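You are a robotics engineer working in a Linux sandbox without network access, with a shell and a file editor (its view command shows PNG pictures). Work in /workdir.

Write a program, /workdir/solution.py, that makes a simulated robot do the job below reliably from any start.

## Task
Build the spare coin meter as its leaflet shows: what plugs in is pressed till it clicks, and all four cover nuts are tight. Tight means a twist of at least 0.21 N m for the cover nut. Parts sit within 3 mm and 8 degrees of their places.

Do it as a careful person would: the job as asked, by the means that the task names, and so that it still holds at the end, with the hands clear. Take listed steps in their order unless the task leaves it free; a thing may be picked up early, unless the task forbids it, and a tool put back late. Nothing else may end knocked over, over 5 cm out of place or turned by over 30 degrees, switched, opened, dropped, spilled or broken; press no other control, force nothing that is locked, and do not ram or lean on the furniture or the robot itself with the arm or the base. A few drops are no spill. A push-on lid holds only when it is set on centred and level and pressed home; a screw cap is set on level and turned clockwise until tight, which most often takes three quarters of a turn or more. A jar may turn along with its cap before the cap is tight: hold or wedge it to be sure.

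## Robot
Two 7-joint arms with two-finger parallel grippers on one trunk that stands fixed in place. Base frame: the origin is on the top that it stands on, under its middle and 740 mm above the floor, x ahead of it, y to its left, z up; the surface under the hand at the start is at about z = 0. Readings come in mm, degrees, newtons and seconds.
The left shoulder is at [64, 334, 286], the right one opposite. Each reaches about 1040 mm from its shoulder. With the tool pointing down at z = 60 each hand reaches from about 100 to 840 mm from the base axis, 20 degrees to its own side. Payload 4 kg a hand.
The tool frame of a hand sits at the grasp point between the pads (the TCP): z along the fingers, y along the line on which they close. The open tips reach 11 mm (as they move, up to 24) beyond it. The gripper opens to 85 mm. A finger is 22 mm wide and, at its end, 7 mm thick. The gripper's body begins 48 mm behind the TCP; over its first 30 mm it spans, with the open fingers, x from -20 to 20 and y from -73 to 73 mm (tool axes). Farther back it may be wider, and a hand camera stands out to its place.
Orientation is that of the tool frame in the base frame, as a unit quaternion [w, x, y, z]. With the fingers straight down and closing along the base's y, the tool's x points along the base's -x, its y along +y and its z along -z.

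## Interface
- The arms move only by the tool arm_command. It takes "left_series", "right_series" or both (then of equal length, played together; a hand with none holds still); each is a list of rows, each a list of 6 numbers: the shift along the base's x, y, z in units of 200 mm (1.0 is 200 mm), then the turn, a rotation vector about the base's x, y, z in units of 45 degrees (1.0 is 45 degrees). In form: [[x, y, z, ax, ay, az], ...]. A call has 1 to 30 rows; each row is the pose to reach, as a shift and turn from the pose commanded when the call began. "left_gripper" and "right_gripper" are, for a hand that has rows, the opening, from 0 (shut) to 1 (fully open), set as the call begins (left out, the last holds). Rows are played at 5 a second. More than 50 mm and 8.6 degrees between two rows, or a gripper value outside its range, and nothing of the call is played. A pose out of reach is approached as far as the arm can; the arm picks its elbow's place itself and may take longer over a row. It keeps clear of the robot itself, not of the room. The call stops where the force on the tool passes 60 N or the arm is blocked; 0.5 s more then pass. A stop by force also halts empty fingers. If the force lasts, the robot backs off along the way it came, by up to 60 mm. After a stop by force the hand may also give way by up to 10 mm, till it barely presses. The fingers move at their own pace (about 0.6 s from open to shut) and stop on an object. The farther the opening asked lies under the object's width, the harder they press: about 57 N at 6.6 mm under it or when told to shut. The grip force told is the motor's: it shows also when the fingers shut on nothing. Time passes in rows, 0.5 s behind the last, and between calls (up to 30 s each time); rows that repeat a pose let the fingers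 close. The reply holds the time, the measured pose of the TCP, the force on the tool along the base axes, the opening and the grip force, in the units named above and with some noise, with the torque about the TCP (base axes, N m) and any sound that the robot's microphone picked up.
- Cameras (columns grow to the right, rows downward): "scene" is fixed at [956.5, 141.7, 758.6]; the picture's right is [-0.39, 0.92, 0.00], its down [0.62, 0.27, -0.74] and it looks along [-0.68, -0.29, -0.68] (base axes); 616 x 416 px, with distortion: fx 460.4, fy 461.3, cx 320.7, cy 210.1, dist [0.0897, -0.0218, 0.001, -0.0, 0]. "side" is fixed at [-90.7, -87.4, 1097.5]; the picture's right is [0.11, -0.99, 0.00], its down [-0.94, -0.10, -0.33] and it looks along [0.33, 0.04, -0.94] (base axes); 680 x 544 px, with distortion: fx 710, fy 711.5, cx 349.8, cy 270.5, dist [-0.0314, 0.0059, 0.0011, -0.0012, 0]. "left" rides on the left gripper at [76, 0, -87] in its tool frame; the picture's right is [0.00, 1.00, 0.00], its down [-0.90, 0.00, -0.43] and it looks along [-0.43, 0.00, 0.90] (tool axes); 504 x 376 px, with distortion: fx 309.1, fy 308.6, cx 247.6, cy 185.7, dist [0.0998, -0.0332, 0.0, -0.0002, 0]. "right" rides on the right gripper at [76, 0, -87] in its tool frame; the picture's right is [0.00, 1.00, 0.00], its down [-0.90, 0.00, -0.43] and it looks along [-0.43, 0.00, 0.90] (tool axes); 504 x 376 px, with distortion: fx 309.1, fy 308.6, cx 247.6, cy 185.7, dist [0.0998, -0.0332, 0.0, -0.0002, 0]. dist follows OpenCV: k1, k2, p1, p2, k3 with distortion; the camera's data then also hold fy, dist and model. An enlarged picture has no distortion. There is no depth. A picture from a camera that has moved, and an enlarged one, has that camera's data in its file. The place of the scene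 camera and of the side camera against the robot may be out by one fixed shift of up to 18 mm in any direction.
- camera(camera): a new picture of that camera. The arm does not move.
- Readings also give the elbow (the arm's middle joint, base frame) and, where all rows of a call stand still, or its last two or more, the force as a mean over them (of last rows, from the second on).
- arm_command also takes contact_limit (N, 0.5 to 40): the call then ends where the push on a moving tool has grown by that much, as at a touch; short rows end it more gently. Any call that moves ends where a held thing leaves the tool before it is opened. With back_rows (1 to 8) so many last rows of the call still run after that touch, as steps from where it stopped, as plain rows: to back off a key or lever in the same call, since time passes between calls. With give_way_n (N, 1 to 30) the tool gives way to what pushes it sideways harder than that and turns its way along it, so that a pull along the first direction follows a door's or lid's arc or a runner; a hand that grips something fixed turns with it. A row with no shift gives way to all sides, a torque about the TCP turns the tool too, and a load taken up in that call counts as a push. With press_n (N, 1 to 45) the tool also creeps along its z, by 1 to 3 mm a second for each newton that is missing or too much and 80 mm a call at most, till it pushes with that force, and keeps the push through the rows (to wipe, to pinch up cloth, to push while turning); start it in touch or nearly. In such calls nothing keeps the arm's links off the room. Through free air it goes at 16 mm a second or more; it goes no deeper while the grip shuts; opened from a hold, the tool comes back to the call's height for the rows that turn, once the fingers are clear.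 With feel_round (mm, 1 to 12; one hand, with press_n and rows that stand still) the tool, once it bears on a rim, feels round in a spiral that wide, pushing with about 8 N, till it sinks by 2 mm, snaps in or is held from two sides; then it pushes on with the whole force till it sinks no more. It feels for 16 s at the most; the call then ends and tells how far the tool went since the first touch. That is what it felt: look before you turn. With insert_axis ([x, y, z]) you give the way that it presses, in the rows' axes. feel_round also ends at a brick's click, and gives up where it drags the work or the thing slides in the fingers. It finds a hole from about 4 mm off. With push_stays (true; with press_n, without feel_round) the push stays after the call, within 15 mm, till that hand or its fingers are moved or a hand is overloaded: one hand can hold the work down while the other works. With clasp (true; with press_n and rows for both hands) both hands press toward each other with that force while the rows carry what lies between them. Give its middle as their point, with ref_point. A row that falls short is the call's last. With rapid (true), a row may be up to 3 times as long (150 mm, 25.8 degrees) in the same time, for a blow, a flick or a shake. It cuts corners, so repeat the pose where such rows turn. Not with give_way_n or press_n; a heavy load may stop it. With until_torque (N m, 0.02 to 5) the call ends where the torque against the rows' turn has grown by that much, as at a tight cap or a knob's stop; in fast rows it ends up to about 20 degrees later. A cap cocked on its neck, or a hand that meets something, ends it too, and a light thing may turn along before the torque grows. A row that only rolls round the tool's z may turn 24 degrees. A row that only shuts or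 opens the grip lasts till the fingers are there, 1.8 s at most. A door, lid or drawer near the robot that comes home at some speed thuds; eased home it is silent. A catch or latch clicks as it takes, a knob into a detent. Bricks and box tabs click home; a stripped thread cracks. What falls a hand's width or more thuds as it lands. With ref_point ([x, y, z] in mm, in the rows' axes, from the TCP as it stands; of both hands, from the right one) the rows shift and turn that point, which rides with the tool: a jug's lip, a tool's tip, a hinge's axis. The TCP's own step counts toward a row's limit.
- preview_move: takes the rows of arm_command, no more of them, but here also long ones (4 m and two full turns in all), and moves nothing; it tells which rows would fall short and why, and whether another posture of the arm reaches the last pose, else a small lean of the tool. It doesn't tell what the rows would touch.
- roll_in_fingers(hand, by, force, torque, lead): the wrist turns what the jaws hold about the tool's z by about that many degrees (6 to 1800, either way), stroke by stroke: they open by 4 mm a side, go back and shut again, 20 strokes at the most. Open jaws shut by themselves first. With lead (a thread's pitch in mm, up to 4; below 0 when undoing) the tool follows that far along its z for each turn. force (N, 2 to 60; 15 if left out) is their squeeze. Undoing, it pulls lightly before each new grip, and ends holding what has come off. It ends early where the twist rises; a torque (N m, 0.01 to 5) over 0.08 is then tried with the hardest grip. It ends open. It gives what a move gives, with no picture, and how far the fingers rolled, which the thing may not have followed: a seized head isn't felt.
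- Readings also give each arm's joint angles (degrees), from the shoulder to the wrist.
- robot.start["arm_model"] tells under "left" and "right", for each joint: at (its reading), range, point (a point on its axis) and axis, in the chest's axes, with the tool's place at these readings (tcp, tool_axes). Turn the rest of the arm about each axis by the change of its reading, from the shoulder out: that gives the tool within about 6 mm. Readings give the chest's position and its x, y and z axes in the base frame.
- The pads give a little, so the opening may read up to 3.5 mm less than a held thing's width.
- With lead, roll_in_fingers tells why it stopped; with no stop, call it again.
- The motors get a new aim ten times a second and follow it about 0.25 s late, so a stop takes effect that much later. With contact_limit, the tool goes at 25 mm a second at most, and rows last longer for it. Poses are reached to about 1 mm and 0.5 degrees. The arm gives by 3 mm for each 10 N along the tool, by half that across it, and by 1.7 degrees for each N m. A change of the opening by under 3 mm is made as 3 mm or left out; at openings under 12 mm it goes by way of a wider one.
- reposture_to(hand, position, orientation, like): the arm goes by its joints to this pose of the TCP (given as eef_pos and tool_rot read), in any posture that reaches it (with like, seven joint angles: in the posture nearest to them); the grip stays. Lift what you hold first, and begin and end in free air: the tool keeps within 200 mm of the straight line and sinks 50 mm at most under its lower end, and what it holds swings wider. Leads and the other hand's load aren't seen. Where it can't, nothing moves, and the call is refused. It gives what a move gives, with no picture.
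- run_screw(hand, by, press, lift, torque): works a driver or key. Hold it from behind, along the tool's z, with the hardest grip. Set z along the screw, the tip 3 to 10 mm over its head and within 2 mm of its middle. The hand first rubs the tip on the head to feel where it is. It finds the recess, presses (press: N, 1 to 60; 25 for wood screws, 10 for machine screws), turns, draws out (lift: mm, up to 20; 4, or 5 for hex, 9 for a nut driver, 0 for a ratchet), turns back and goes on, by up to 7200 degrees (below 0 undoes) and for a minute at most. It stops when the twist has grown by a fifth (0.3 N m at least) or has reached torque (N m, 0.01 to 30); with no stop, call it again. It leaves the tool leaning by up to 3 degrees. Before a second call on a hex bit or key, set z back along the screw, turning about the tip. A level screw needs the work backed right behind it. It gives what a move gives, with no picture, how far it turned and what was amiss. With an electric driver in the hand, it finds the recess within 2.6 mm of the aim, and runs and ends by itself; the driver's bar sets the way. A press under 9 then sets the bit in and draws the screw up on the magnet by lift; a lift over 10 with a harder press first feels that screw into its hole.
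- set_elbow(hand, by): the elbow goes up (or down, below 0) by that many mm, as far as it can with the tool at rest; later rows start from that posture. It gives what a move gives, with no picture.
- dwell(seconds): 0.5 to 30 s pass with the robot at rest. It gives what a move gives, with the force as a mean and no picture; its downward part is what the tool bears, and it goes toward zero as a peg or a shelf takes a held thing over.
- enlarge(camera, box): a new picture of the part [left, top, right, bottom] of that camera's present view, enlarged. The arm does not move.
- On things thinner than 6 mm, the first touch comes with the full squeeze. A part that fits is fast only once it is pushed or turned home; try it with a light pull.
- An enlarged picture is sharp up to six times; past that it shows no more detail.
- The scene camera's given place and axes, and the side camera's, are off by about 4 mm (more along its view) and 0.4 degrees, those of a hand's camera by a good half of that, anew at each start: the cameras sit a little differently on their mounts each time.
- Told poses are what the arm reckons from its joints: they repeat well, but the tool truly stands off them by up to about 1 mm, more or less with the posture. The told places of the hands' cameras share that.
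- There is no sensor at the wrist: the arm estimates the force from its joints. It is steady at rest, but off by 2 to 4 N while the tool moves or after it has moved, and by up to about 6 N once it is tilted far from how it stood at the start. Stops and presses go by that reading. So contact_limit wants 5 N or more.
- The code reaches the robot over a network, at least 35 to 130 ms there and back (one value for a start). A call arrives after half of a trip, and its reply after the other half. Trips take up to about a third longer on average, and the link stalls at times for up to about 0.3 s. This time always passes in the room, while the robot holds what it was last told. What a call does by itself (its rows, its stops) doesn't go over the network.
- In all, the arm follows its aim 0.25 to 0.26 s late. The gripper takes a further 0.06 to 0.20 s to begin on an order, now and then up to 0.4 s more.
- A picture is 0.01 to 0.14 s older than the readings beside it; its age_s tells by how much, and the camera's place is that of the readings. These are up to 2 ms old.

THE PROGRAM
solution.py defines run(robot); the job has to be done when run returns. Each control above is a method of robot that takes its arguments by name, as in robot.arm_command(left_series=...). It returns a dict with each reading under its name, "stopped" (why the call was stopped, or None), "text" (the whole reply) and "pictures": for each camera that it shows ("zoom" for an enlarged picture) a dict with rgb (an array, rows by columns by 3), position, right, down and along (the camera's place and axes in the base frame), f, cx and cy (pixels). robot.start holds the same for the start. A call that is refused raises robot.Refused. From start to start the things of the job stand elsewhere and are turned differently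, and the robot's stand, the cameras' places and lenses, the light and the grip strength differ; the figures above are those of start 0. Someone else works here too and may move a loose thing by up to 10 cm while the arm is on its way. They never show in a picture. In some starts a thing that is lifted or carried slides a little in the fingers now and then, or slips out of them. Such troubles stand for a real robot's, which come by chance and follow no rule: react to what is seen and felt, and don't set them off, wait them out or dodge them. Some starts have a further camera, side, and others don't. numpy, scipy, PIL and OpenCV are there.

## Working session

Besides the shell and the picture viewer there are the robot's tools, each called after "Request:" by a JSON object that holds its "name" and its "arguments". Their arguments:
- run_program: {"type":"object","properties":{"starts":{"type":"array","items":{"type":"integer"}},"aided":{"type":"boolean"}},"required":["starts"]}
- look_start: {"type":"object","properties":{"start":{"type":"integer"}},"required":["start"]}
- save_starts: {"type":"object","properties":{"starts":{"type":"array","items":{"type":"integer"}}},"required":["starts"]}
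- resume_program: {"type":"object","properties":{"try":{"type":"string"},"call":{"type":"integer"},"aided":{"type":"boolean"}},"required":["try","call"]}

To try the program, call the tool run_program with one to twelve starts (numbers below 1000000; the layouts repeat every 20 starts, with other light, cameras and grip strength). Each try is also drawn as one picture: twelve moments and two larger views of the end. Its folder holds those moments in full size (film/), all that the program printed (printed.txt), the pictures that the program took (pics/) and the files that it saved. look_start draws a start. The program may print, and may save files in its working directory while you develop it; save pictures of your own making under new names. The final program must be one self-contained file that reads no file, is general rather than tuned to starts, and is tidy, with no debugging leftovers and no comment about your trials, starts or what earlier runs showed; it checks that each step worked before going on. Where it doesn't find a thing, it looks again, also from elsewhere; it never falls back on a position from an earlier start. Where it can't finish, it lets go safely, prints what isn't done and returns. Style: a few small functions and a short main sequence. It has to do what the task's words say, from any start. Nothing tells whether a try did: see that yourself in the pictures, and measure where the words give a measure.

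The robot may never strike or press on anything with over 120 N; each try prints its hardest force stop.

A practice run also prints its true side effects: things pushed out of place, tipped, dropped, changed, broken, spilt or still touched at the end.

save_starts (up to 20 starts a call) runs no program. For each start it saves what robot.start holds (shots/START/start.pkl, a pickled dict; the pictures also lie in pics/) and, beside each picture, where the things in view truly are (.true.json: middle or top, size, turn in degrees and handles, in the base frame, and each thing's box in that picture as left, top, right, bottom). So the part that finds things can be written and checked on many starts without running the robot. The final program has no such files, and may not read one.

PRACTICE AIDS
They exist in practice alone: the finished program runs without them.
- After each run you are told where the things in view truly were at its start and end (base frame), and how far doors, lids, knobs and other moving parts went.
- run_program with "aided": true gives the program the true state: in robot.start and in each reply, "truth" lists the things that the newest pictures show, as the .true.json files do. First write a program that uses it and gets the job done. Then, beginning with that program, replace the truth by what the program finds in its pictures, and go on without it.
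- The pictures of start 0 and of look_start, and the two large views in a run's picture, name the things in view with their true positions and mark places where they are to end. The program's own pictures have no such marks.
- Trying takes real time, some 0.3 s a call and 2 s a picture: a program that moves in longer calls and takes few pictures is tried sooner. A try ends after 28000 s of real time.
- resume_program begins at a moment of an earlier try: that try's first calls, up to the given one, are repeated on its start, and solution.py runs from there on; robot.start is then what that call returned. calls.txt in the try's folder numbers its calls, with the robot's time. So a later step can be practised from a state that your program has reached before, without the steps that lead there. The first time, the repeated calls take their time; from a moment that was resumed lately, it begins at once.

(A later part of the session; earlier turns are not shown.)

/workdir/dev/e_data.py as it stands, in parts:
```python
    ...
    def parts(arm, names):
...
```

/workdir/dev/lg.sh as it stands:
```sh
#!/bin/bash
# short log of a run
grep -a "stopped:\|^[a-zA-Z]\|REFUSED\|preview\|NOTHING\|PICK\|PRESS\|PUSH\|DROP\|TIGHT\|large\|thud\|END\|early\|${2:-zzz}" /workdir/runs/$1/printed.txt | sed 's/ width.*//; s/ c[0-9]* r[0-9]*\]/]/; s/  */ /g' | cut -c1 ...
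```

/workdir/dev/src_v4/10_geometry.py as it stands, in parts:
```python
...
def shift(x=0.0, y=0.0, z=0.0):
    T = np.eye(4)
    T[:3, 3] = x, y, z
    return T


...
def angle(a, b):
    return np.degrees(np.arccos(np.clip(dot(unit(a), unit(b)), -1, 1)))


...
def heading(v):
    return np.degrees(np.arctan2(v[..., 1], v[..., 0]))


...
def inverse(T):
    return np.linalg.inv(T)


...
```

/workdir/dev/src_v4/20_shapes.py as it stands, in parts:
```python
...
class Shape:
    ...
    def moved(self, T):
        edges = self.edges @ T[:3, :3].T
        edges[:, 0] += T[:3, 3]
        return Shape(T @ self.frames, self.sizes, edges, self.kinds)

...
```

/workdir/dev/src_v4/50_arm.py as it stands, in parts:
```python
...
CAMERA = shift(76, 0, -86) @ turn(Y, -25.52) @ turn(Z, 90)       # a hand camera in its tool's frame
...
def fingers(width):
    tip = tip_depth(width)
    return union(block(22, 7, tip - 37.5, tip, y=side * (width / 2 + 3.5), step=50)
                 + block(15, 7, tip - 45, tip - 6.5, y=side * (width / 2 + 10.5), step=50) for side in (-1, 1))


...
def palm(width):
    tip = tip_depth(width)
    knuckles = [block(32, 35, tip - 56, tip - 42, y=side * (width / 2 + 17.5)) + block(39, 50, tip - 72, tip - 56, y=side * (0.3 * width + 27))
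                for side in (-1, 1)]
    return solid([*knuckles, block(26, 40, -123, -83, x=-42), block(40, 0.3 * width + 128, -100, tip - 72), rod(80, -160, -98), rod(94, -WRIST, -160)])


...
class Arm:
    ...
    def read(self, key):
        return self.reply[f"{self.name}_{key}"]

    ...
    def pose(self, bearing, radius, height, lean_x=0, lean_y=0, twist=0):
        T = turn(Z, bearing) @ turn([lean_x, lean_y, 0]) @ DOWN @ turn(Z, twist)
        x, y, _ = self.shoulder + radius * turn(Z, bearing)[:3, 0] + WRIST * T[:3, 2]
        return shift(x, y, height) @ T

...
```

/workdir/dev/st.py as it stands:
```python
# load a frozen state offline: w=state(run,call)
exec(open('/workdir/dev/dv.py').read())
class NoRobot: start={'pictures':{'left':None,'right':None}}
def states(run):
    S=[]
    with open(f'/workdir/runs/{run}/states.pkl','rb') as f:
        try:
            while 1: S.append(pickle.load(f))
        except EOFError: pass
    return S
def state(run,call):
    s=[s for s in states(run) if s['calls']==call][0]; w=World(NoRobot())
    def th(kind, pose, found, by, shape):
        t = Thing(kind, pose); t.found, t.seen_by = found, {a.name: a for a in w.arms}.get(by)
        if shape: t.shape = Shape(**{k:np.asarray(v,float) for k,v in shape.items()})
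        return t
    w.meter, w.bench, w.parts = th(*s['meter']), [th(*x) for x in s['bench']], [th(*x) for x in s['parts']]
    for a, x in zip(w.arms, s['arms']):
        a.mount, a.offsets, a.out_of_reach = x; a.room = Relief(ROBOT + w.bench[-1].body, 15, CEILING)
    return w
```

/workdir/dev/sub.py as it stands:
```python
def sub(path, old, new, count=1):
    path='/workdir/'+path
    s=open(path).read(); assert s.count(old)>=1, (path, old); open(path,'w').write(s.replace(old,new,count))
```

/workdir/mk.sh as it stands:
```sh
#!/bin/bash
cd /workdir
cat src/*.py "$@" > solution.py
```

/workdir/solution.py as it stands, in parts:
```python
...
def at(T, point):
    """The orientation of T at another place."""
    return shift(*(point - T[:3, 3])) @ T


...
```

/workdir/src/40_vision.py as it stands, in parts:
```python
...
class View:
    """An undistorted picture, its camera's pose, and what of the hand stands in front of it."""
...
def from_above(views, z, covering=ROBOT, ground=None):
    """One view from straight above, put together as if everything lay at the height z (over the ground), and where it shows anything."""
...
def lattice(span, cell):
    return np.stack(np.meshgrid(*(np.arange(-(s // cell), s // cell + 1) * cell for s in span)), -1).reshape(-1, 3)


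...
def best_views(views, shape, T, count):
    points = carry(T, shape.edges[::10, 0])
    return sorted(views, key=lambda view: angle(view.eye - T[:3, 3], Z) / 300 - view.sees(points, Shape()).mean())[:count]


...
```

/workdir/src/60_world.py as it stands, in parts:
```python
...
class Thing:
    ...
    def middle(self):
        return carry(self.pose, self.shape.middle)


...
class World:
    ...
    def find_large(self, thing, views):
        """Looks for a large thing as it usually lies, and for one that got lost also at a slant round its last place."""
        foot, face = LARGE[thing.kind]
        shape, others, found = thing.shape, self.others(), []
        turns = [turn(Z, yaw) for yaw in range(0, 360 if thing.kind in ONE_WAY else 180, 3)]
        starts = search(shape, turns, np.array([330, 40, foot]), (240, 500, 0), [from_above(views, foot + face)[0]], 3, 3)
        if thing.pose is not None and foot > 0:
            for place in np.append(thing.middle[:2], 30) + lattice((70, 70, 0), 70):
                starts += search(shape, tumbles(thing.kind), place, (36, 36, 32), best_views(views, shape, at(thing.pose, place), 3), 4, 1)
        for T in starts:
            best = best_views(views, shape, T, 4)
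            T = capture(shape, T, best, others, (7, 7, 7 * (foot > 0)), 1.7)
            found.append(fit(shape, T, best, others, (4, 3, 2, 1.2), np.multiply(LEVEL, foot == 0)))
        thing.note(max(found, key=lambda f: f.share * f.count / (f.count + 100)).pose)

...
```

```bash
cd /workdir && dev/lg.sh 036_start4 'examine\|confirm' 190 | head -80; grep -a "large cover" runs/036_start*/printed.txt | cut -c1-220
```

```text
[ 0] DROP plan [['board', 1, 0.94], ['board', 1, 1.06], ['cover', 1, 0.57], ['cover', 1, 0.86]]
[ 73] large case [325.1 -64. 33.3] err [ 1.1 2. -0.7] tilt 0/0 yaw 87.1/87.0 #3 share 0.51 n 5268 v4
[ 73] large board [ 462. -276.3 40.2] err [ 1. 1.7 -2.8] tilt 2/0 yaw -90.0/-90.0 #4 share 0.49 n 4039 v4
[ 73] large cover [403.8 210.5 31. ] err [ 0.8 0.5 -1. ] tilt 0/0 yaw -89.8/-90.0 #5 share 0.76 n 1765 v4
[ 104] examine board right [-1.5 -1.3 0.3] [-0.3 1.6 -0.1] err [ 0.2 0.5 -2.5] tilt 0/0 yaw -90.1/-90.0 #6 share 0.59 n 3790 v3
[ 118] examine case right [-1.9 -0.8 -2.5] [ 0. 0. -0.2] err [-0.8 1.2 -3.3] tilt 0/0 yaw 86.9/87.0 #7 share 0.41 n 4491 v3
[ 118] PICK board right [ 447.2 -277.5 46.9] direct True lean 0 cost 3.9
[ 125] confirm board [-0.1 -0. 0.3] [ 0.1 0.2 -0.1] #8 share 0.63 n 1211 v1
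[ 137] INJECTED DROP board [337.5 -70.1 125.8]
board: the board slipped out of the fingers
[ 198] large board [344.7 -69.7 50.7] err [1.7 1.3 2.7] tilt 6/6 yaw 79.4/79.0 #9 share 0.43 n 4742 v4
[ 247] examine board right [-1.9 -1. -4.9] [-0.1 0.2 -0.1] err [-0.1 0.3 -2.3] tilt 6/6 yaw 79.4/79.0 #10 share 0.46 n 3747 v3
[ 260] examine case right [ 0.4 -0.3 -0.3] [0. 0. 0.1] err [-0.3 1. -3.5] tilt 0/0 yaw 87.0/87.0 #11 share 0.43 n 3023 v3
[ 260] PICK board right [357.3 -73.4 50.7] direct True lean 6 cost 3.3
[ 267] confirm board [-0.2 -0.6 0.2] [-0.1 0.1 -0.2] #12 share 0.60 n 960 v1
[ 274] INJECTED DROP board [211.1 -59.8 126.8]
board: the board slipped out of the fingers
[ 331] large board [153.5 -47.6 28.7] err [1.5 1.4 2.7] tilt 1/0 yaw 86.9/87.0 #13 share 0.40 n 4364 v4
[ 377] examine board left [-1.6 -0.8 -3.1] [0.5 1. 0.1] err [ 0.4 0.4 -0.4] tilt 0/0 yaw 87.1/87.0 #14 share 0.60 n 3803 v3
[ 390] examine case left [ 1.2 -0.8 2.1] [-0. -0. 0.5] err [ 0.9 0.2 -1.5] tilt 0/0 yaw 87.5/87.0 #15 share 0.60 n 4463 v3
[ 390] PICK board left [166.3 -49.3 32. ] direct True lean 0 cost 3.6
[ 398] confirm board [ 2.7 -5.4 -0. ] [-0. -0. 0.3] #16 share 0.15 n 974 v1
board: the board does not lie as it should
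[ 410] examine board left [-40.8 -62.1 -0.4] [0.1 0. 1.5] err [ 0.6 -0.8 -0.8] tilt 0/0 yaw 88.6/88.0 #17 share 0.60 n 2818 v3
[ 423] examine case left [ 0. 0.2 -0.2] [-0. -0. -0.] err [ 0.9 0.3 -1.6] tilt 0/0 yaw 87.5/87.0 #18 share 0.59 n 4476 v3
[ 423] PICK board left [ 125.6 -111.1 31.7] direct True lean 0 cost 5.2
[ 430] confirm board [-0.4 -0. 0. ] [ 0. 0. -0.1] #19 share 0.63 n 953 v1
[ 454] PRESS board feel 0 proud 0.2 [-0. 0.3 0.2] [-0.1 0.2 0. ] 
[ 459] confirm board [-0. 0.2 -0. ] [0. 0.1 0.1] #24 share 0.64 n 938 v1
[ 474] examine cover left [-0.1 0. 0.7] [ 0.1 -0.3 0.1] err [ 0.7 0.5 -0.3] tilt 0/0 yaw -89.8/-90.0 #25 share 0.85 n 1584 v3
[ 485] PICK cover left [407.6 210.5 52.2] direct True lean 0 cost 3.5
[ 494] confirm cover [-0.6 0.3 -0.1] [-0. 0.1 0. ] #28 share 0.86 n 302 v1
[ 504] INJECTED DROP cover [386.9 59.3 100.6]
cover: the cover slipped out of the fingers
[ 567] large cover [320. -64.2 20.2] err [ -68. -131.2 -41.8] tilt 4/19 yaw 87.5/167.0 #29 share 0.34 n 733 v4
[ 613] examine cover left [0. 0. 0.] [ 0. -0. -0.] err [ -68. -131.2 -41.8] tilt 4/19 yaw 87.5/167.0 #30 share 0.20 n 648 v3
cover: the cover is not where it was
[ 669] large cover [332. -64.9 40.7] err [ -56. -131.9 -21.3] tilt 1/19 yaw 87.8/167.0 #31 share 0.24 n 1325 v4
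[ 714] examine cover left [0. 0. 0.] [ 0. 0. -0.] err [ -56. -131.9 -21.3] tilt 1/19 yaw 87.8/167.0 #32 share 0.24 n 929 v3
cover: the cover is not where it was
[ 771] large cover [319.9 -64.4 19.4] err [ -68.1 -131.4 -42.6] tilt 5/19 yaw 87.6/167.0 #33 share 0.34 n 707 v4
[ 816] examine cover left [0. 0. 0.] [-0. 0. 0.] err [ -68.1 -131.4 -42.6] tilt 5/19 yaw 87.6/167.0 #34 share 0.22 n 626 v3
cover: the cover is not where it was
[ 873] large cover [332.1 -64.5 41.6] err [ -55.9 -131.5 -20.4] tilt 1/19 yaw 87.8/167.0 #35 share 0.24 n 1320 v4
[ 918] examine cover left [0. 0. 0.] [ 0. -0. 0.] err [ -55.9 -131.5 -20.4] tilt 1/19 yaw 87.8/167.0 #36 share 0.20 n 900 v3
cover: the cover is not where it was
[ 976] large case [324.9 -65. 33.3] err [ 0.9 1. -0.7] tilt 0/0 yaw 87.8/87.0 #37 share 0.31 n 9049 v4
[ 976] large cover [320.1 -64.9 19.5] err [ -67.9 -131.9 -42.5] tilt 5/19 yaw 87.6/167.0 #38 share 0.36 n 690 v4
[ 1022] examine cover left [0. 0. 0.] [ 0. 0. -0.] err [ -67.9 -131.9 -42.5] tilt 5/19 yaw 87.6/167.0 #39 share 0.30 n 664 v3
cover: the cover is not where it was
[ 1078] large cover [320. -63.7 21.7] err [ -68. -130.7 -40.3] tilt 4/19 yaw 87.4/167.0 #40 share 0.35 n 755 v4
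[ 1118] examine cover left [0. 0. 0.] [-0. 0. -0.] err [ -68. -130.7 -40.3] tilt 4/19 yaw 87.4/167.0 #41 share 0.21 n 538 v3
cover: the cover is not where it was
[ 1173] large cover [332. -64.9 40.3] err [ -56. -131.9 -21.7] tilt 2/19 yaw 88.1/167.0 #42 share 0.24 n 1294 v4
[ 1214] examine cover left [0. 0. 0.] [0. 0. 0.] err [ -56. -131.9 -21.7] tilt 2/19 yaw 88.1/167.0 #43 share 0.26 n 879 v3
cover: the cover is not where it was
[ 1269] large cover [332. -65.2 41.2] err [ -56. -132.2 -20.8] tilt 1/19 yaw 87.7/167.0 #44 share 0.26 n 1310 v4
[ 1314] examine cover right [0. 0. 0.] [-0. 0. -0.] err [ -56. -132.2 -20.8] tilt 1/19 yaw 87.7/167.0 #45 share 0.19 n 1171 v3
cover: the cover is not where it was
[ 1368] large cover [329.8 -63.8 44.5] err [ -58.2 -130.8 -17.5] tilt 10/19 yaw 86.2/167.0 #46 share 0.23 n 1309 v4
[ 1408] examine cover left [0. 0. 0.] [-0. 0. -0.] err [ -58.2 -130.8 -17.5] tilt 10/19 yaw 86.2/167.0 #47 share 0.16 n 1076 v3
cover: the cover is not where it was
[ 1467] large case [324.9 -65. 33.3] err [ 0.9 1. -0.7] tilt 0/0 yaw 87.7/87.0 #48 share 0.32 n 9057 v4
[ 1467] large cover [320.3 -63.6 21.5] err [ -67.7 -130.6 -40.5] tilt 4/19 yaw 87.4/167.0 #49 share 0.35 n 769 v4
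[ 1512] examine cover left [0. 0. 0.] [ 0. -0. 0.] err [ -67.7 -130.6 -40.5] tilt 4/19 yaw 87.4/167.0 #50 share 0.17 n 741 v3
cover: the cover is not where it was
[ 1512] stopped early
[ 1512] END
runs/036_start117/printed.txt:[    69 c73 r88] large cover [404.  209.8  31.3] err [ 1.  -0.2 -0.7] tilt 0/0 yaw -90.1/-90.0 #5 share 0.70 n 1726 v4
runs/036_start117/printed.txt:[   514 c440 r733] large cover [326.8 -21.9  70.8] err [ 0.8  0.1 -0.2] tilt 5/5 yaw -98.5/-98.0 #28 share 0.74 n 1826 v4
runs/036_start117/printed.txt:[   646 c546 r931] large cover [302.6 -54.   60.5] err [ 0.6  1.  -0.5] tilt 0/0 yaw -99.7/-99.0 #34 share 0.69 n 1614 v4
runs/036_start12/printed.txt:[    66 c73 r82] large cover [353.3 260.   31.3] err [ 0.3  0.  -0.7] tilt 0/0 yaw -90.0/-90.0 #5 share 0.90 n 1906 v4
runs/036_start12/printed.txt:[   518 c445 r746] large cover [357.7  66.4  73.1] err [ 0.7 -0.6 -0.9] tilt 8/8 yaw -157.9/-158.0 #28 share 0.83 n 1708 v4
runs/036_start12/printed.txt:[   645 c551 r944] large cover [339.   16.2  76.7] err [ 0.  -0.8 -0.3] tilt 1/1 yaw -173.9/-174.0 #34 share 0.85 n 1806 v4
runs/036_start4/printed.txt:[    73 c73 r92] large cover [403.8 210.5  31. ] err [ 0.8  0.5 -1. ] tilt 0/0 yaw -89.8/-90.0 #5 share 0.76 n 1765 v4
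runs/036_start4/printed.txt:[   567 c448 r778] large cover [320.  -64.2  20.2] err [ -68.  -131.2  -41.8] tilt 4/19 yaw 87.5/167.0 #29 share 0.34 n 733 v4
runs/036_start4/printed.txt:[   669 c522 r925] large cover [332.  -64.9  40.7] err [ -56.  -131.9  -21.3] tilt 1/19 yaw 87.8/167.0 #31 share 0.24 n 1325 v4
runs/036_start4/printed.txt:[   771 c596 r1059] large cover [319.9 -64.4  19.4] err [ -68.1 -131.4  -42.6] tilt 5/19 yaw 87.6/167.0 #33 share 0.34 n 707 v4
runs/036_start4/printed.txt:[   873 c670 r1200] large cover [332.1 -64.5  41.6] err [ -55.9 -131.5  -20.4] tilt 1/19 yaw 87.8/167.0 #35 share 0.24 n 1320 v4
runs/036_start4/printed.txt:[   976 c744 r1340] large cover [320.1 -64.9  19.5] err [ -67.9 -131.9  -42.5] tilt 5/19 yaw 87.6/167.0 #38 share 0.36 n 690 v4
runs/036_start4/printed.txt:[  1078 c818 r1472] large cover [320.  -63.7  21.7] err [ -68.  -130.7  -40.3] tilt 4/19 yaw 87.4/167.0 #40 share 0.35 n 755 v4
runs/036_start4/printed.txt:[  1173 c892 r1596] large cover [332.  -64.9  40.3] err [ -56.  -131.9  -21.7] tilt 2/19 yaw 88.1/167.0 #42 share 0.24 n 1294 v4
runs/036_start4/printed.txt:[  1269 c966 r1708] large cover [332.  -65.2  41.2] err [ -56.  -132.2  -20.8] tilt 1/19 yaw 87.7/167.0 #44 share 0.26 n 1310 v4
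runs/036_start4/printed.txt:[  1368 c1040 r1828] large cover [329.8 -63.8  44.5] err [ -58.2 -130.8  -17.5] tilt 10/19 yaw 86.2/167.0 #46 share 0.23 n 1309 v4
runs/036_start4/printed.txt:[  1467 c1114 r1960] large cover [320.3 -63.6  21.5] err [ -67.7 -130.6  -40.5] tilt 4/19 yaw 87.4/167.0 #49 share 0.35 n 769 v4
runs/036_start7/printed.txt:[    67 c73 r85] large cover [404.3 210.3  30.7] err [ 1.3  0.3 -1.3] tilt 0/0 yaw -90.1/-90.0 #5 share 0.67 n 1776 v4
runs/036_start7/printed.txt:[   639 c529 r874] large cover [311.5  12.5  73.9] err [ 0.5  0.5 -0.1] tilt 7/7 yaw -86.1/-86.0 #31 share 0.56 n 1824 v4
runs/036_start7/printed.txt:[   770 c635 r1051] large cover [255.2 -41.   60.8] err [ 0.2  1.  -0.2] tilt 1/0 yaw -84.5/-84.0 #37 share 0.61 n 1586 v4
```

```bash
cd /workdir && cat > dev/fl.py <<'EOF'
# lost large things: sweeps of the 036 runs
exec(open('/workdir/dev/st.py').read())
import json,re
def sweeps(run):
    w=state(run,states(run)[-1]['calls']); out=[]; V=[]
    for f in sorted(glob.glob(f'/workdir/runs/{run}/pics/*_zoom.json'),key=lambda f:int(f.split('/')[-1].split('_')[0])):
        p=json.load(open(f))
        if p['f']<400:
            V.append((f,p))
            if len(V)==14: out.append(V); V=[]
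    def load(S):
        V=[]
        for f,p in S:
            p['rgb']=cv2.imread(f[:-4]+'png')[:,:,::-1].copy(); arm=w.arms[len(V)//7]
            told=np.vstack([np.transpose([p[k] for k in ("right","down","along","position")]),(0,0,0,1)])@inverse(CAMERA)
            tool=shift(*np.median(arm.offsets,0))@told
            V.append(View(p,tool@CAMERA@arm.mount,(fingers(85)+palm(85)).moved(tool),tool))
        return V
    return [(int(S[0][0].split('/')[-1].split('_')[0]),(lambda S=S:load(S))) for S in out]
if __name__=='__main__':
    for run in ('036_start4','036_start117','036_start12','036_start7'):
        print(run,[c for c,_ in sweeps(run)],[(s['calls'],[(p[0],p[2]) for p in s['parts']]) for s in states(run)])
EOF
python3 dev/fl.py; cat src/10_geometry.py | sed -n 1,89p
```

```text
036_start4 [16, 123, 199, 301, 391, 478, 554, 631, 707, 783, 859, 934, 1009, 1085] [(0, [('board', False), ('cover', False)]), (113, [('board', False), ('cover', True)]), (213, [('board', False), ('cover', True)]), (301, [('board', True), ('cover', True)]), (353, [('cover', True)]), (386, [('cover', False)]), (460, [('cover', False)]), (534, [('cover', False)]), (608, [('cover', False)]), (682, [('cover', False)]), (756, [('cover', False)]), (830, [('cover', False)]), (904, [('cover', False)]), (981, [('cover', False)]), (1052, [('cover', False)]), (1126, [('cover', False)])]
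036_start117 [16, 107, 184, 271, 354, 448, 542] [(0, [('board', False), ('cover', False)]), (113, [('board', False), ('cover', True)]), (216, [('board', False), ('cover', True)]), (330, [('cover', True)]), (378, [('cover', False)]), (484, [('cover', False)])]
036_start12 [16, 108, 184, 275, 360, 461, 556] [(0, [('board', False), ('cover', False)]), (113, [('board', False), ('cover', True)]), (220, [('board', False), ('cover', True)]), (335, [('cover', True)]), (383, [('cover', False)]), (489, [('cover', False)])]
036_start7 [16, 107, 179, 264, 353, 430, 533, 630] [(0, [('board', False), ('cover', False)]), (108, [('board', False), ('cover', True)]), (205, [('board', False), ('cover', True)]), (304, [('board', False), ('cover', True)]), (419, [('cover', True)]), (467, [('cover', False)]), (573, [('cover', False)])]
import collections
import contextlib
import copy
import functools
import itertools

import cv2
import numpy as np
from scipy.ndimage import maximum_filter1d
from scipy.spatial.transform import Rotation

X, Y, Z = np.eye(3)


class Trouble(Exception):
    """A step did not work out."""


class OutOfReach(Trouble):
    """An arm cannot take a pose."""


# ---------------------------------------------------------------- geometry (mm, degrees, 4 x 4 poses)

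def unit(v):
    return v / (np.linalg.norm(v, axis=-1, keepdims=True) + 1e-12)


def shift(x=0.0, y=0.0, z=0.0):
    T = np.eye(4)
    T[:3, 3] = x, y, z
    return T


def turn(axis, degrees=1.0):
    T = np.eye(4)
    T[:3, :3] = Rotation.from_rotvec(np.multiply(axis, degrees), degrees=True).as_matrix()
    return T


def rotation_vector(T):
    return Rotation.from_matrix(T[:3, :3]).as_rotvec(degrees=True)


def dot(a, b):
    return np.sum(a * b, -1)


def length(v):
    return np.linalg.norm(v, axis=-1)


def angle(a, b):
    return np.degrees(np.arccos(np.clip(dot(unit(a), unit(b)), -1, 1)))


def angle_about(axis, a, b):
    return np.degrees(np.arctan2(dot(np.cross(a, b), axis), dot(a, b)))


def swing(a, b):
    """The least turn that takes direction a to direction b."""
    return turn(unit(np.cross(a, b)), angle(a, b))


def heading(v):
    return np.degrees(np.arctan2(v[..., 1], v[..., 0]))


def wrap(degrees):
    return (degrees + 180) % 360 - 180


def inverse(T):
    return np.linalg.inv(T)


def carry(T, points):
    return points @ T[:3, :3].T + T[:3, 3]


def at(T, point):
    """The orientation of T at another place."""
    return shift(*(point - T[:3, 3])) @ T


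def mismatch(A, B):
    """Distance and angle between two poses."""
    return np.linalg.norm(A[:3, 3] - B[:3, 3]), np.linalg.norm(rotation_vector(inverse(A) @ B))
```

```bash
cd /workdir && cat src/20_shapes.py
```

```text
# ---------------------------------------------------------------- shapes

class Shape:
    """A rigid thing: solids (boxes, cylinders, tubes) that hide and block, and points along its edges."""

    def __init__(self, frames=(), sizes=(), edges=(), kinds=()):
        self.frames = np.reshape(frames, (-1, 4, 4))   # pose of each solid
        self.sizes = np.reshape(sizes, (-1, 6))        # half sizes, half sizes of the bore, is it round
        self.edges = np.reshape(edges, (-1, 4, 3))     # point, tangent, normals of the two faces
        self.kinds = np.reshape(kinds, (-1, 2))        # fillet radius, does it show only as an outline

    def __add__(self, other):
        return Shape(*(np.concatenate([getattr(self, key), getattr(other, key)]) for key in ("frames", "sizes", "edges", "kinds")))

    def middle(self):
        return (self.edges[:, 0].min(0) + self.edges[:, 0].max(0)) / 2

    def span(self):
        return length(np.ptp(self.edges[:, 0], axis=0))

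    def standing(self, R, foot):
        """Its pose with that orientation, its middle over the foot and its lowest edge level with it."""
        x, y, _ = foot - R[:3, :3] @ self.middle
        return shift(x, y, foot[2] - (self.edges[:, 0] @ R[2, :3]).min()) @ R

    def moved(self, T):
        edges = self.edges @ T[:3, :3].T
        edges[:, 0] += T[:3, 3]
        return Shape(T @ self.frames, self.sizes, edges, self.kinds)

    def detail(self, point, radius):
        """The shape with only its edges within the radius of a vertical through this point."""
        keep = length((self.edges[:, 0] - point)[:, :2]) < radius
        return Shape(self.frames, self.sizes, self.edges[keep], self.kinds[keep])

    def near(self, points, margin):
        """Only the solids within the margin of the box round these points."""
        reach = np.einsum("mij,mj->mi", np.abs(self.frames[:, :3, :3]), self.sizes[:, :3]) + margin
        middle = self.frames[:, :3, 3]
        keep = ((middle + reach > points.min(0)) & (middle - reach < points.max(0))).all(1)
        return Shape(self.frames[keep], self.sizes[keep])

    def local(self, points):
        return (points - self.frames[:, None, :3, 3]) @ self.frames[:, :3, :3]

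    def corners(self, bore=False):
        """For each solid, the corners of it or of its bore."""
        ring = np.array([turn(Z, a)[:2, 0] for a in range(5, 360, 20)])
        p = np.where(self.sizes[:, None, 5:] > 0, ring, np.sign(ring)) * self.sizes[:, None, 3 * bore:3 * bore + 2]
        p = np.hstack([np.dstack([p, 0 * p[..., 0] + end * self.sizes[:, 2:3]]) for end in (-1, 1)])
        return p @ self.frames[:, :3, :3].transpose(0, 2, 1) + self.frames[:, None, :3, 3]

    def skin(self, step, faces=1):
        """Points all over the solids, or only where so many of their faces meet."""
        found = []
        for frame, size in zip(self.frames, self.sizes):
            axes = [np.linspace(-1, 1, int(2 * half / step) + 2) for half in size[:3]]
            p = np.stack(np.meshgrid(*axes), -1).reshape(-1, 3)
            p = p[(np.abs(p) == 1).sum(1) >= faces]
            if size[5]:
                p[:, :2] = unit(p[:, :2]) * np.abs(p[:, :2]).max(1, keepdims=True)
            found.append(carry(frame, p * size[:3]))
        return np.concatenate(found)

    def distance(self, points):
        """How far each point is from the nearest solid, up to 30 mm; below 0 inside one."""
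        solids = self.near(points, 30)
        p, size = np.abs(solids.local(points)), solids.sizes[:, None]
        across = np.where(size[..., 5:] > 0, np.hypot(p[..., :1], p[..., 1:2]), p[..., :2])
        bore = np.where(size[..., 3] > 0, (size[..., 3:5] - across).min(-1), -np.inf)
        gap = np.maximum(np.maximum((across - size[..., :2]).max(-1), p[..., 2] - size[..., 2]), bore)
        return gap.min(0, initial=30)

    def hides(self, points, eye):
        """Which points a solid hides from the eye."""
        solids = self.near(np.vstack([points, eye]), 0)
        p, size = solids.local(points), solids.sizes[:, None]
        ray = unit(solids.local(eye[None]) - p) + 1e-9

        def span(half):
            ends = np.stack([(-half - p) / ray, (half - p) / ray])
            low, high = ends.min(0), ends.max(0)
            a, b = (ray[..., :2] ** 2).sum(-1), (p * ray)[..., :2].sum(-1)
            root = np.sqrt(np.maximum(b * b - a * ((p[..., :2] ** 2).sum(-1) - half[..., 0] ** 2), 0))
            is_round = size[..., 5] > 0
            return (np.maximum(low[..., 2], np.where(is_round, (-b - root) / a, low[..., :2].max(-1))),
                    np.minimum(high[..., 2], np.where(is_round, (root - b) / a, high[..., :2].min(-1))))

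        enter, leave = span(size[..., :3] - 0.25)
        bore_in, bore_out = span(np.concatenate([size[..., 3:5] + 0.25, size[..., 2:3]], -1))
        enter = np.maximum(enter, 0)
        through_bore = (size[..., 3] > 0) & (bore_in <= enter) & (bore_out >= leave)
        return ((leave > enter) & ~through_bore).any(0)

    def outline(self, eye):
        """Points and tangents of the edges that face the eye, and which edges these are."""
        point, tangent, n1, n2 = self.edges.transpose(1, 0, 2)
        fillet, smooth = self.kinds.T
        sight = unit(eye - point)
        front1, front2 = (n1 * sight).sum(1) > 0, (n2 * sight).sum(1) > 0
        side = unit(np.cross(tangent, sight))
        side *= np.sign((side * (n1 + n2)).sum(1, keepdims=True))
        bulge = np.where((front1 != front2)[:, None], side, unit(n1 + n2)) - (n1 + n2)
        keep = (front1 != front2) | (front1 & (smooth == 0))
        return (point + fillet[:, None] * bulge)[keep], tangent[keep], keep


def loft(*levels, x=0.0, y=0.0, fillet=0.0, step=2.0):
    """A shape from its cross sections, (x size, y size, z) or (diameter, z): up the outside, then down a bore."""
    is_round, fillets = len(levels[0]) == 2, np.broadcast_to(fillet, len(levels))
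    rings = np.array([(level[0] / 2, level[-2] / 2, level[-1]) for level in levels])
    profile = np.vstack([rings[0] * Z, rings, rings[-1] * Z])
    count = 4 * int(np.clip(rings[:, 0].max() * 1.6 / step, 4, 12)) if is_round else 4
    outs = [turn(Z, 360 * k / count)[:3, 0] for k in range(count)]
    edges, kinds, frames, sizes = [], [], [], []

    def normal(i, k):
        rise, out = profile[i + 1] - profile[i], outs[k % count]
        return unit(out * rise[2] - Z * (rise[:2] @ out[:2] ** 2))

    def corner(i, k):
        out = outs[k % count] + outs[(k + 1) % count]
        return ((unit(out) if is_round else out) + Z) * profile[i]

    def add(a, b, n1, n2, fillet, smooth=False):
        n = max(1, round((np.linalg.norm(b - a) - 2 * fillet) / step))
        if smooth or abs(n1 @ n2) < 0.99 or len(levels) == 1:
            a, b = a + unit(b - a) * fillet, b - unit(b - a) * fillet
            edges.extend((a + (b - a) * (j + 0.5) / n, unit(b - a), n1, n2) for j in range(n))
            kinds.extend([(0, 1) if smooth else (fillet, 0)] * n)

    for k, i in itertools.product(range(count), range(1, len(profile) - 1)):
        add(corner(i, k - 1), corner(i, k), normal(i - 1, k), normal(i, k), fillets[i - 1])
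        if profile[i + 1, 2] > profile[i, 2]:
            add(corner(i, k), corner(i + 1, k), normal(i, k), normal(i, k + 1), fillets[i - 1], is_round)
    bore = rings[-1, :2] * (rings[-1, 2] < rings[:, 2].max())
    for low, high in zip(rings, rings[1:]):
        if high[2] > low[2]:
            frames.append(shift(z=(low[2] + high[2]) / 2))
            sizes.append([*(np.minimum(low, high)[:2] - 0.2 * fillets.max()), (high[2] - low[2]) / 2, *bore, is_round])
    return Shape(frames, sizes, edges, kinds).moved(shift(x, y))


def block(x_size, y_size, bottom, top, **more):
    return loft((x_size, y_size, bottom), (x_size, y_size, top), **more)


def rod(diameter, bottom, top, **more):
    return loft((diameter, bottom), (diameter, top), **more)


def wire(*corners, step=2.0):
    """Sharp edges from corner to corner, and their mirror images in x and y."""
    edges = []
    for signs in itertools.product((1, -1), (1, -1), (1,)):
        for a, b in zip(np.multiply(corners, signs), np.multiply(corners[1:], signs)):
            n = max(1, round(np.linalg.norm(b - a) / step))
            edges.extend((a + (b - a) * (j + 0.5) / n, unit(b - a), Z, -Z) for j in range(n))
    return Shape(edges=edges, kinds=np.zeros((len(edges), 2)))


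def union(shapes):
    return sum(shapes, Shape())


def solid(shapes):
    """These shapes without their edges."""
    return union(Shape(shape.frames, shape.sizes) for shape in shapes)


class Relief:
    """How high things stand at each millimetre of the table, with a margin round them."""
    CORNER = np.array([-400, -900])

    def __init__(self, shape, margin, at_least=0):
        heights = np.zeros((1800, 1500), np.float32)
        for frame, outer, bore in sorted(zip(shape.frames, shape.corners(), shape.corners(True)), key=lambda solid: solid[1][:, 2].max()):
            rings = (outer, bore) if frame[2, 2] > 0.99 and np.ptp(bore[:, 0]) > 10 else (outer,)
            cv2.fillPoly(heights, [cv2.convexHull(self.cells(ring)) for ring in rings], outer[:, 2].max())
        self.heights = np.maximum(cv2.dilate(heights, disc(margin) if margin < 8 else np.ones((2 * margin + 1,) * 2)), at_least)

    def cells(self, points):
        return np.clip(np.rint(points[..., :2] - self.CORNER), 0, (1499, 1799)).astype(np.int32)

    def under(self, points):
        cells = self.cells(points)
        return self.heights[cells[..., 1], cells[..., 0]]

    def gaps(self, points):
        return points[..., 2] - self.under(points)

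    def gap(self, points):
        """How far these points could sink before one of them touches."""
        return self.gaps(points).min(-1)


def disc(radius):
    return cv2.getStructuringElement(cv2.MORPH_ELLIPSE, (2 * round(radius) + 1,) * 2)
```

```bash
cd /workdir && cat > dev/fl2.py <<'EOF'
exec(open('/workdir/dev/fl.py').read().split("if __name__")[0])
run='036_start4'; S=dict(sweeps(run)); V=S[391](); w=state(run,386)
c=w.parts[0]; print(c.middle,heading(c.pose[:3,0]),angle(c.pose[:3,2],Z))
im=from_above(V,50)[0]
cv2.imwrite('/workdir/dev/m.png',np.hstack([bgr(im)[250:620,100:470],cv2.resize(bgr(best_views(V,c.shape,c.pose,1)[0]),(496,370))]))
EOF
python3 dev/fl2.py; python3 -c "
import cv2
im=cv2.imread('/workdir/dev/m.png'); cv2.imwrite('/workdir/dev/m.png',cv2.resize(im,None,fx=1.7,fy=1.7,interpolation=cv2.INTER_CUBIC))"
```

```text
[324.43 -65.9  101.32] 87.24530745489486 0.25619876133385794
```

View /workdir/dev/m.png

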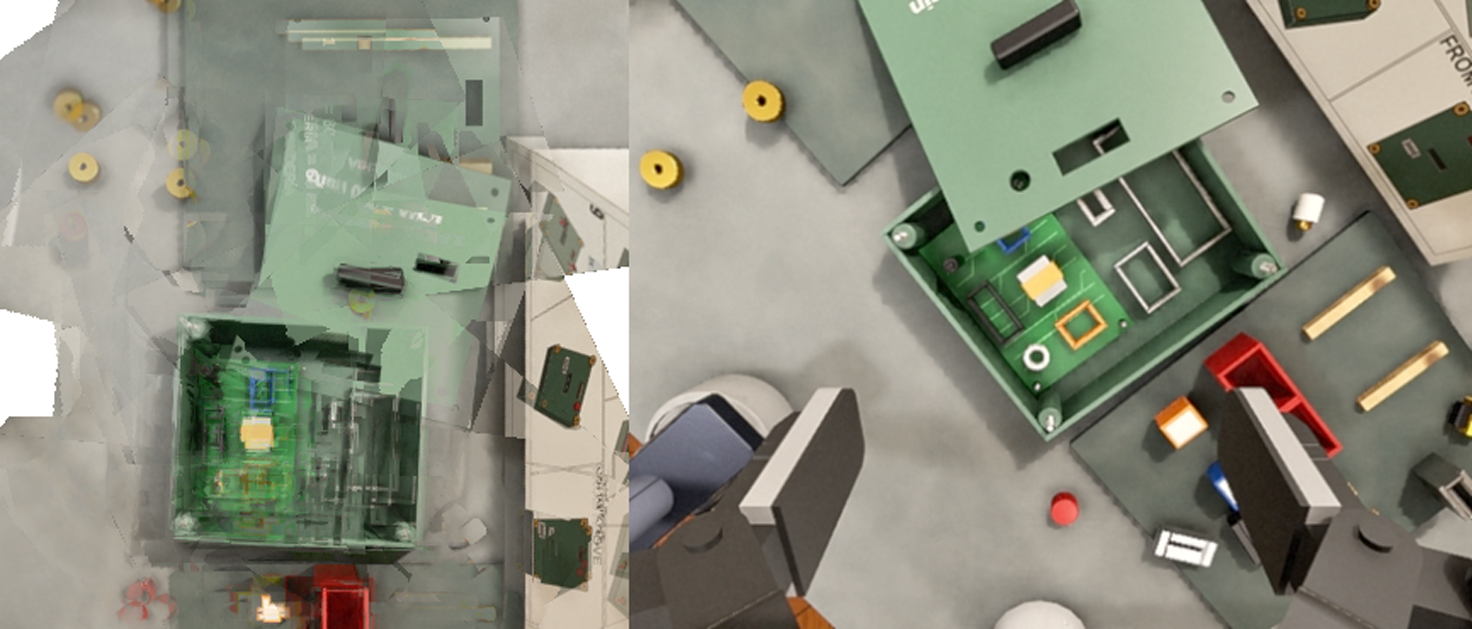

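```bash
cd /workdir && sed -i "s/if p\['f'\]<400:/if p['f']<400 and abs(p['position'][2]-430)<4:/" dev/fl.py && python3 dev/fl.py | cut -c1-120 && cat > dev/fl2.py <<'EOF'
exec(open('/workdir/dev/fl.py').read().split("if __name__")[0])
run='036_start4'; S=dict(sweeps(run)); k=min(k for k in S if k>=386); V=S[k](); w=state(run,386)
c=w.parts[0]; P=c.pose.copy()
for off in ((0,0),(63,125),(40,80)):
    c.pose=shift(*off)@P; c.found=False; t=time.time()
    w.find_large(c,V); print(off,c.middle,heading(c.pose[:3,0]),angle(c.pose[:3,2],Z),time.time()-t)
EOF
python3 dev/fl2.py
```

```text
036_start4 [16, 139, 248, 433, 510, 587, 663, 739, 815, 891, 966, 1041, 1117] [(0, [('board', False), ('cover', False)])
036_start117 [16, 137, 250, 424, 533] [(0, [('board', False), ('cover', False)]), (113, [('board', False), ('cover', Tru
036_start12 [16, 137, 255, 429, 539] [(0, [('board', False), ('cover', False)]), (113, [('board', False), ('cover', True
036_start7 [16, 132, 239, 345, 516, 626] [(0, [('board', False), ('cover', False)]), (108, [('board', False), ('cover', 
(0, 0) [320.07 -64.2   20.21] 87.54871708985073 4.387190723654132 24.120197057724
(63, 125) [388.97  68.07  62.8 ] 167.20436200037395 19.355869576858467 24.145838499069214
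(40, 80) [388.96  68.08  62.88] 167.23280595610254 19.358542364179087 23.47536063194275
```

```bash
cd /workdir && python3 - <<'EOF'
exec(open('/workdir/dev/sub.py').read())
sub('src/60_world.py','''        """Looks for a large thing as it usually lies, and for one that got lost also at a slant round its last place."""''','''        """Looks for a large thing as it usually lies, and for a lost one also at a slant, ever farther round its last place."""''')
sub('src/60_world.py','''lattice((70, 70, 0), 70):''','''lattice((70, 70, 0) * np.clip(self.troubles, 1, 3, dtype=int)[None], 70):''')
EOF
python3 - <<'EOF'
exec(open('/workdir/dev/sub.py').read())
import os; os.chdir('/workdir')
sub('src/60_world.py','''            for place in np.append(thing.middle[:2], 30) + lattice((70, 70, 0) * np.clip(self.troubles, 1, 3, dtype=int)[None], 70):''','''            reach = min(70 + 40 * self.troubles, 210)
            for place in np.append(thing.middle[:2], 30) + lattice((reach, reach, 0), 70):''')
EOF
cat > dev/fl2.py <<'EOF'
exec(open('/workdir/dev/fl.py').read().split("if __name__")[0])
run='036_start4'; S=dict(sweeps(run)); k=min(k for k in S if k>=386); V=S[k](); w=state(run,386)
c=w.parts[0]; P=c.pose.copy()
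for tr in (2,4):
    c.pose=P; c.found=False; t=time.time(); w.troubles=tr
    w.find_large(c,V); print(tr,c.middle,heading(c.pose[:3,0]),angle(c.pose[:3,2],Z),time.time()-t)
EOF
python3 dev/fl2.py; sed -n 74,90p src/60_world.py
```

```text
2 [388.96  68.12  62.93] 167.19106447157006 19.379125715354213 64.31082224845886
4 [388.96  68.12  62.93] 167.19106447157006 19.379125715354213 115.37895154953003
        views = []
        for T in arm.viewpoints(target, size, others, self.random.integers(30)):
            with contextlib.suppress(OutOfReach):
                arm.travel(T, OPEN)
                views.append(arm.picture(target, size))
        return views

    def find_large(self, thing, views):
        """Looks for a large thing as it usually lies, and for a lost one also at a slant, ever farther round its last place."""
        foot, face = LARGE[thing.kind]
        shape, others, found = thing.shape, self.others(), []
        turns = [turn(Z, yaw) for yaw in range(0, 360 if thing.kind in ONE_WAY else 180, 3)]
        starts = search(shape, turns, np.array([330, 40, foot]), (240, 500, 0), [from_above(views, foot + face)[0]], 3, 3)
        if thing.pose is not None and foot > 0:
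            reach = min(70 + 40 * self.troubles, 210)
            for place in np.append(thing.middle[:2], 30) + lattice((reach, reach, 0), 70):
                starts += search(shape, tumbles(thing.kind), place, (36, 36, 32), best_views(views, shape, at(thing.pose, place), 3), 4, 1)
```

```bash
cd /workdir && cat > dev/fl2.py <<'EOF'
exec(open('/workdir/dev/fl.py').read().split("if __name__")[0])
run='036_start4'; S=dict(sweeps(run)); k=min(k for k in S if k>=386); V=S[k](); w=state(run,386)
c=w.parts[0]; P=c.pose.copy(); a=int(sys.argv[1])
c.pose=at(P,np.array([(520,480,100),(60,-480,100)][a])); c.found=False; t=time.time(); w.troubles=4
w.find_large(c,V); print(c.middle,heading(c.pose[:3,0]),angle(c.pose[:3,2],Z),time.time()-t)
EOF
(python3 dev/fl2.py 0 & python3 dev/fl2.py 1; wait); ./mk.sh; python3 -m pyflakes solution.py 2>&1 | head; grep -n "development\|pickle\|open(" solution.py; head -30 solution.py
```

```text
[ 306.38 -332.24   -0.36] -0.015396960740654128 5.572676589688756 106.77437734603882
[471.62 639.26  46.11] -89.78738016332473 22.255349291887597 111.29180836677551
python3.13: No module named pyflakes
import collections
import contextlib
import copy
import functools
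import itertools

import cv2
import numpy as np
from scipy.ndimage import maximum_filter1d
from scipy.spatial.transform import Rotation

X, Y, Z = np.eye(3)


class Trouble(Exception):
    """A step did not work out."""


class OutOfReach(Trouble):
    """An arm cannot take a pose."""


# ---------------------------------------------------------------- geometry (mm, degrees, 4 x 4 poses)

def unit(v):
    return v / (np.linalg.norm(v, axis=-1, keepdims=True) + 1e-12)


def shift(x=0.0, y=0.0, z=0.0):
    T = np.eye(4)
```

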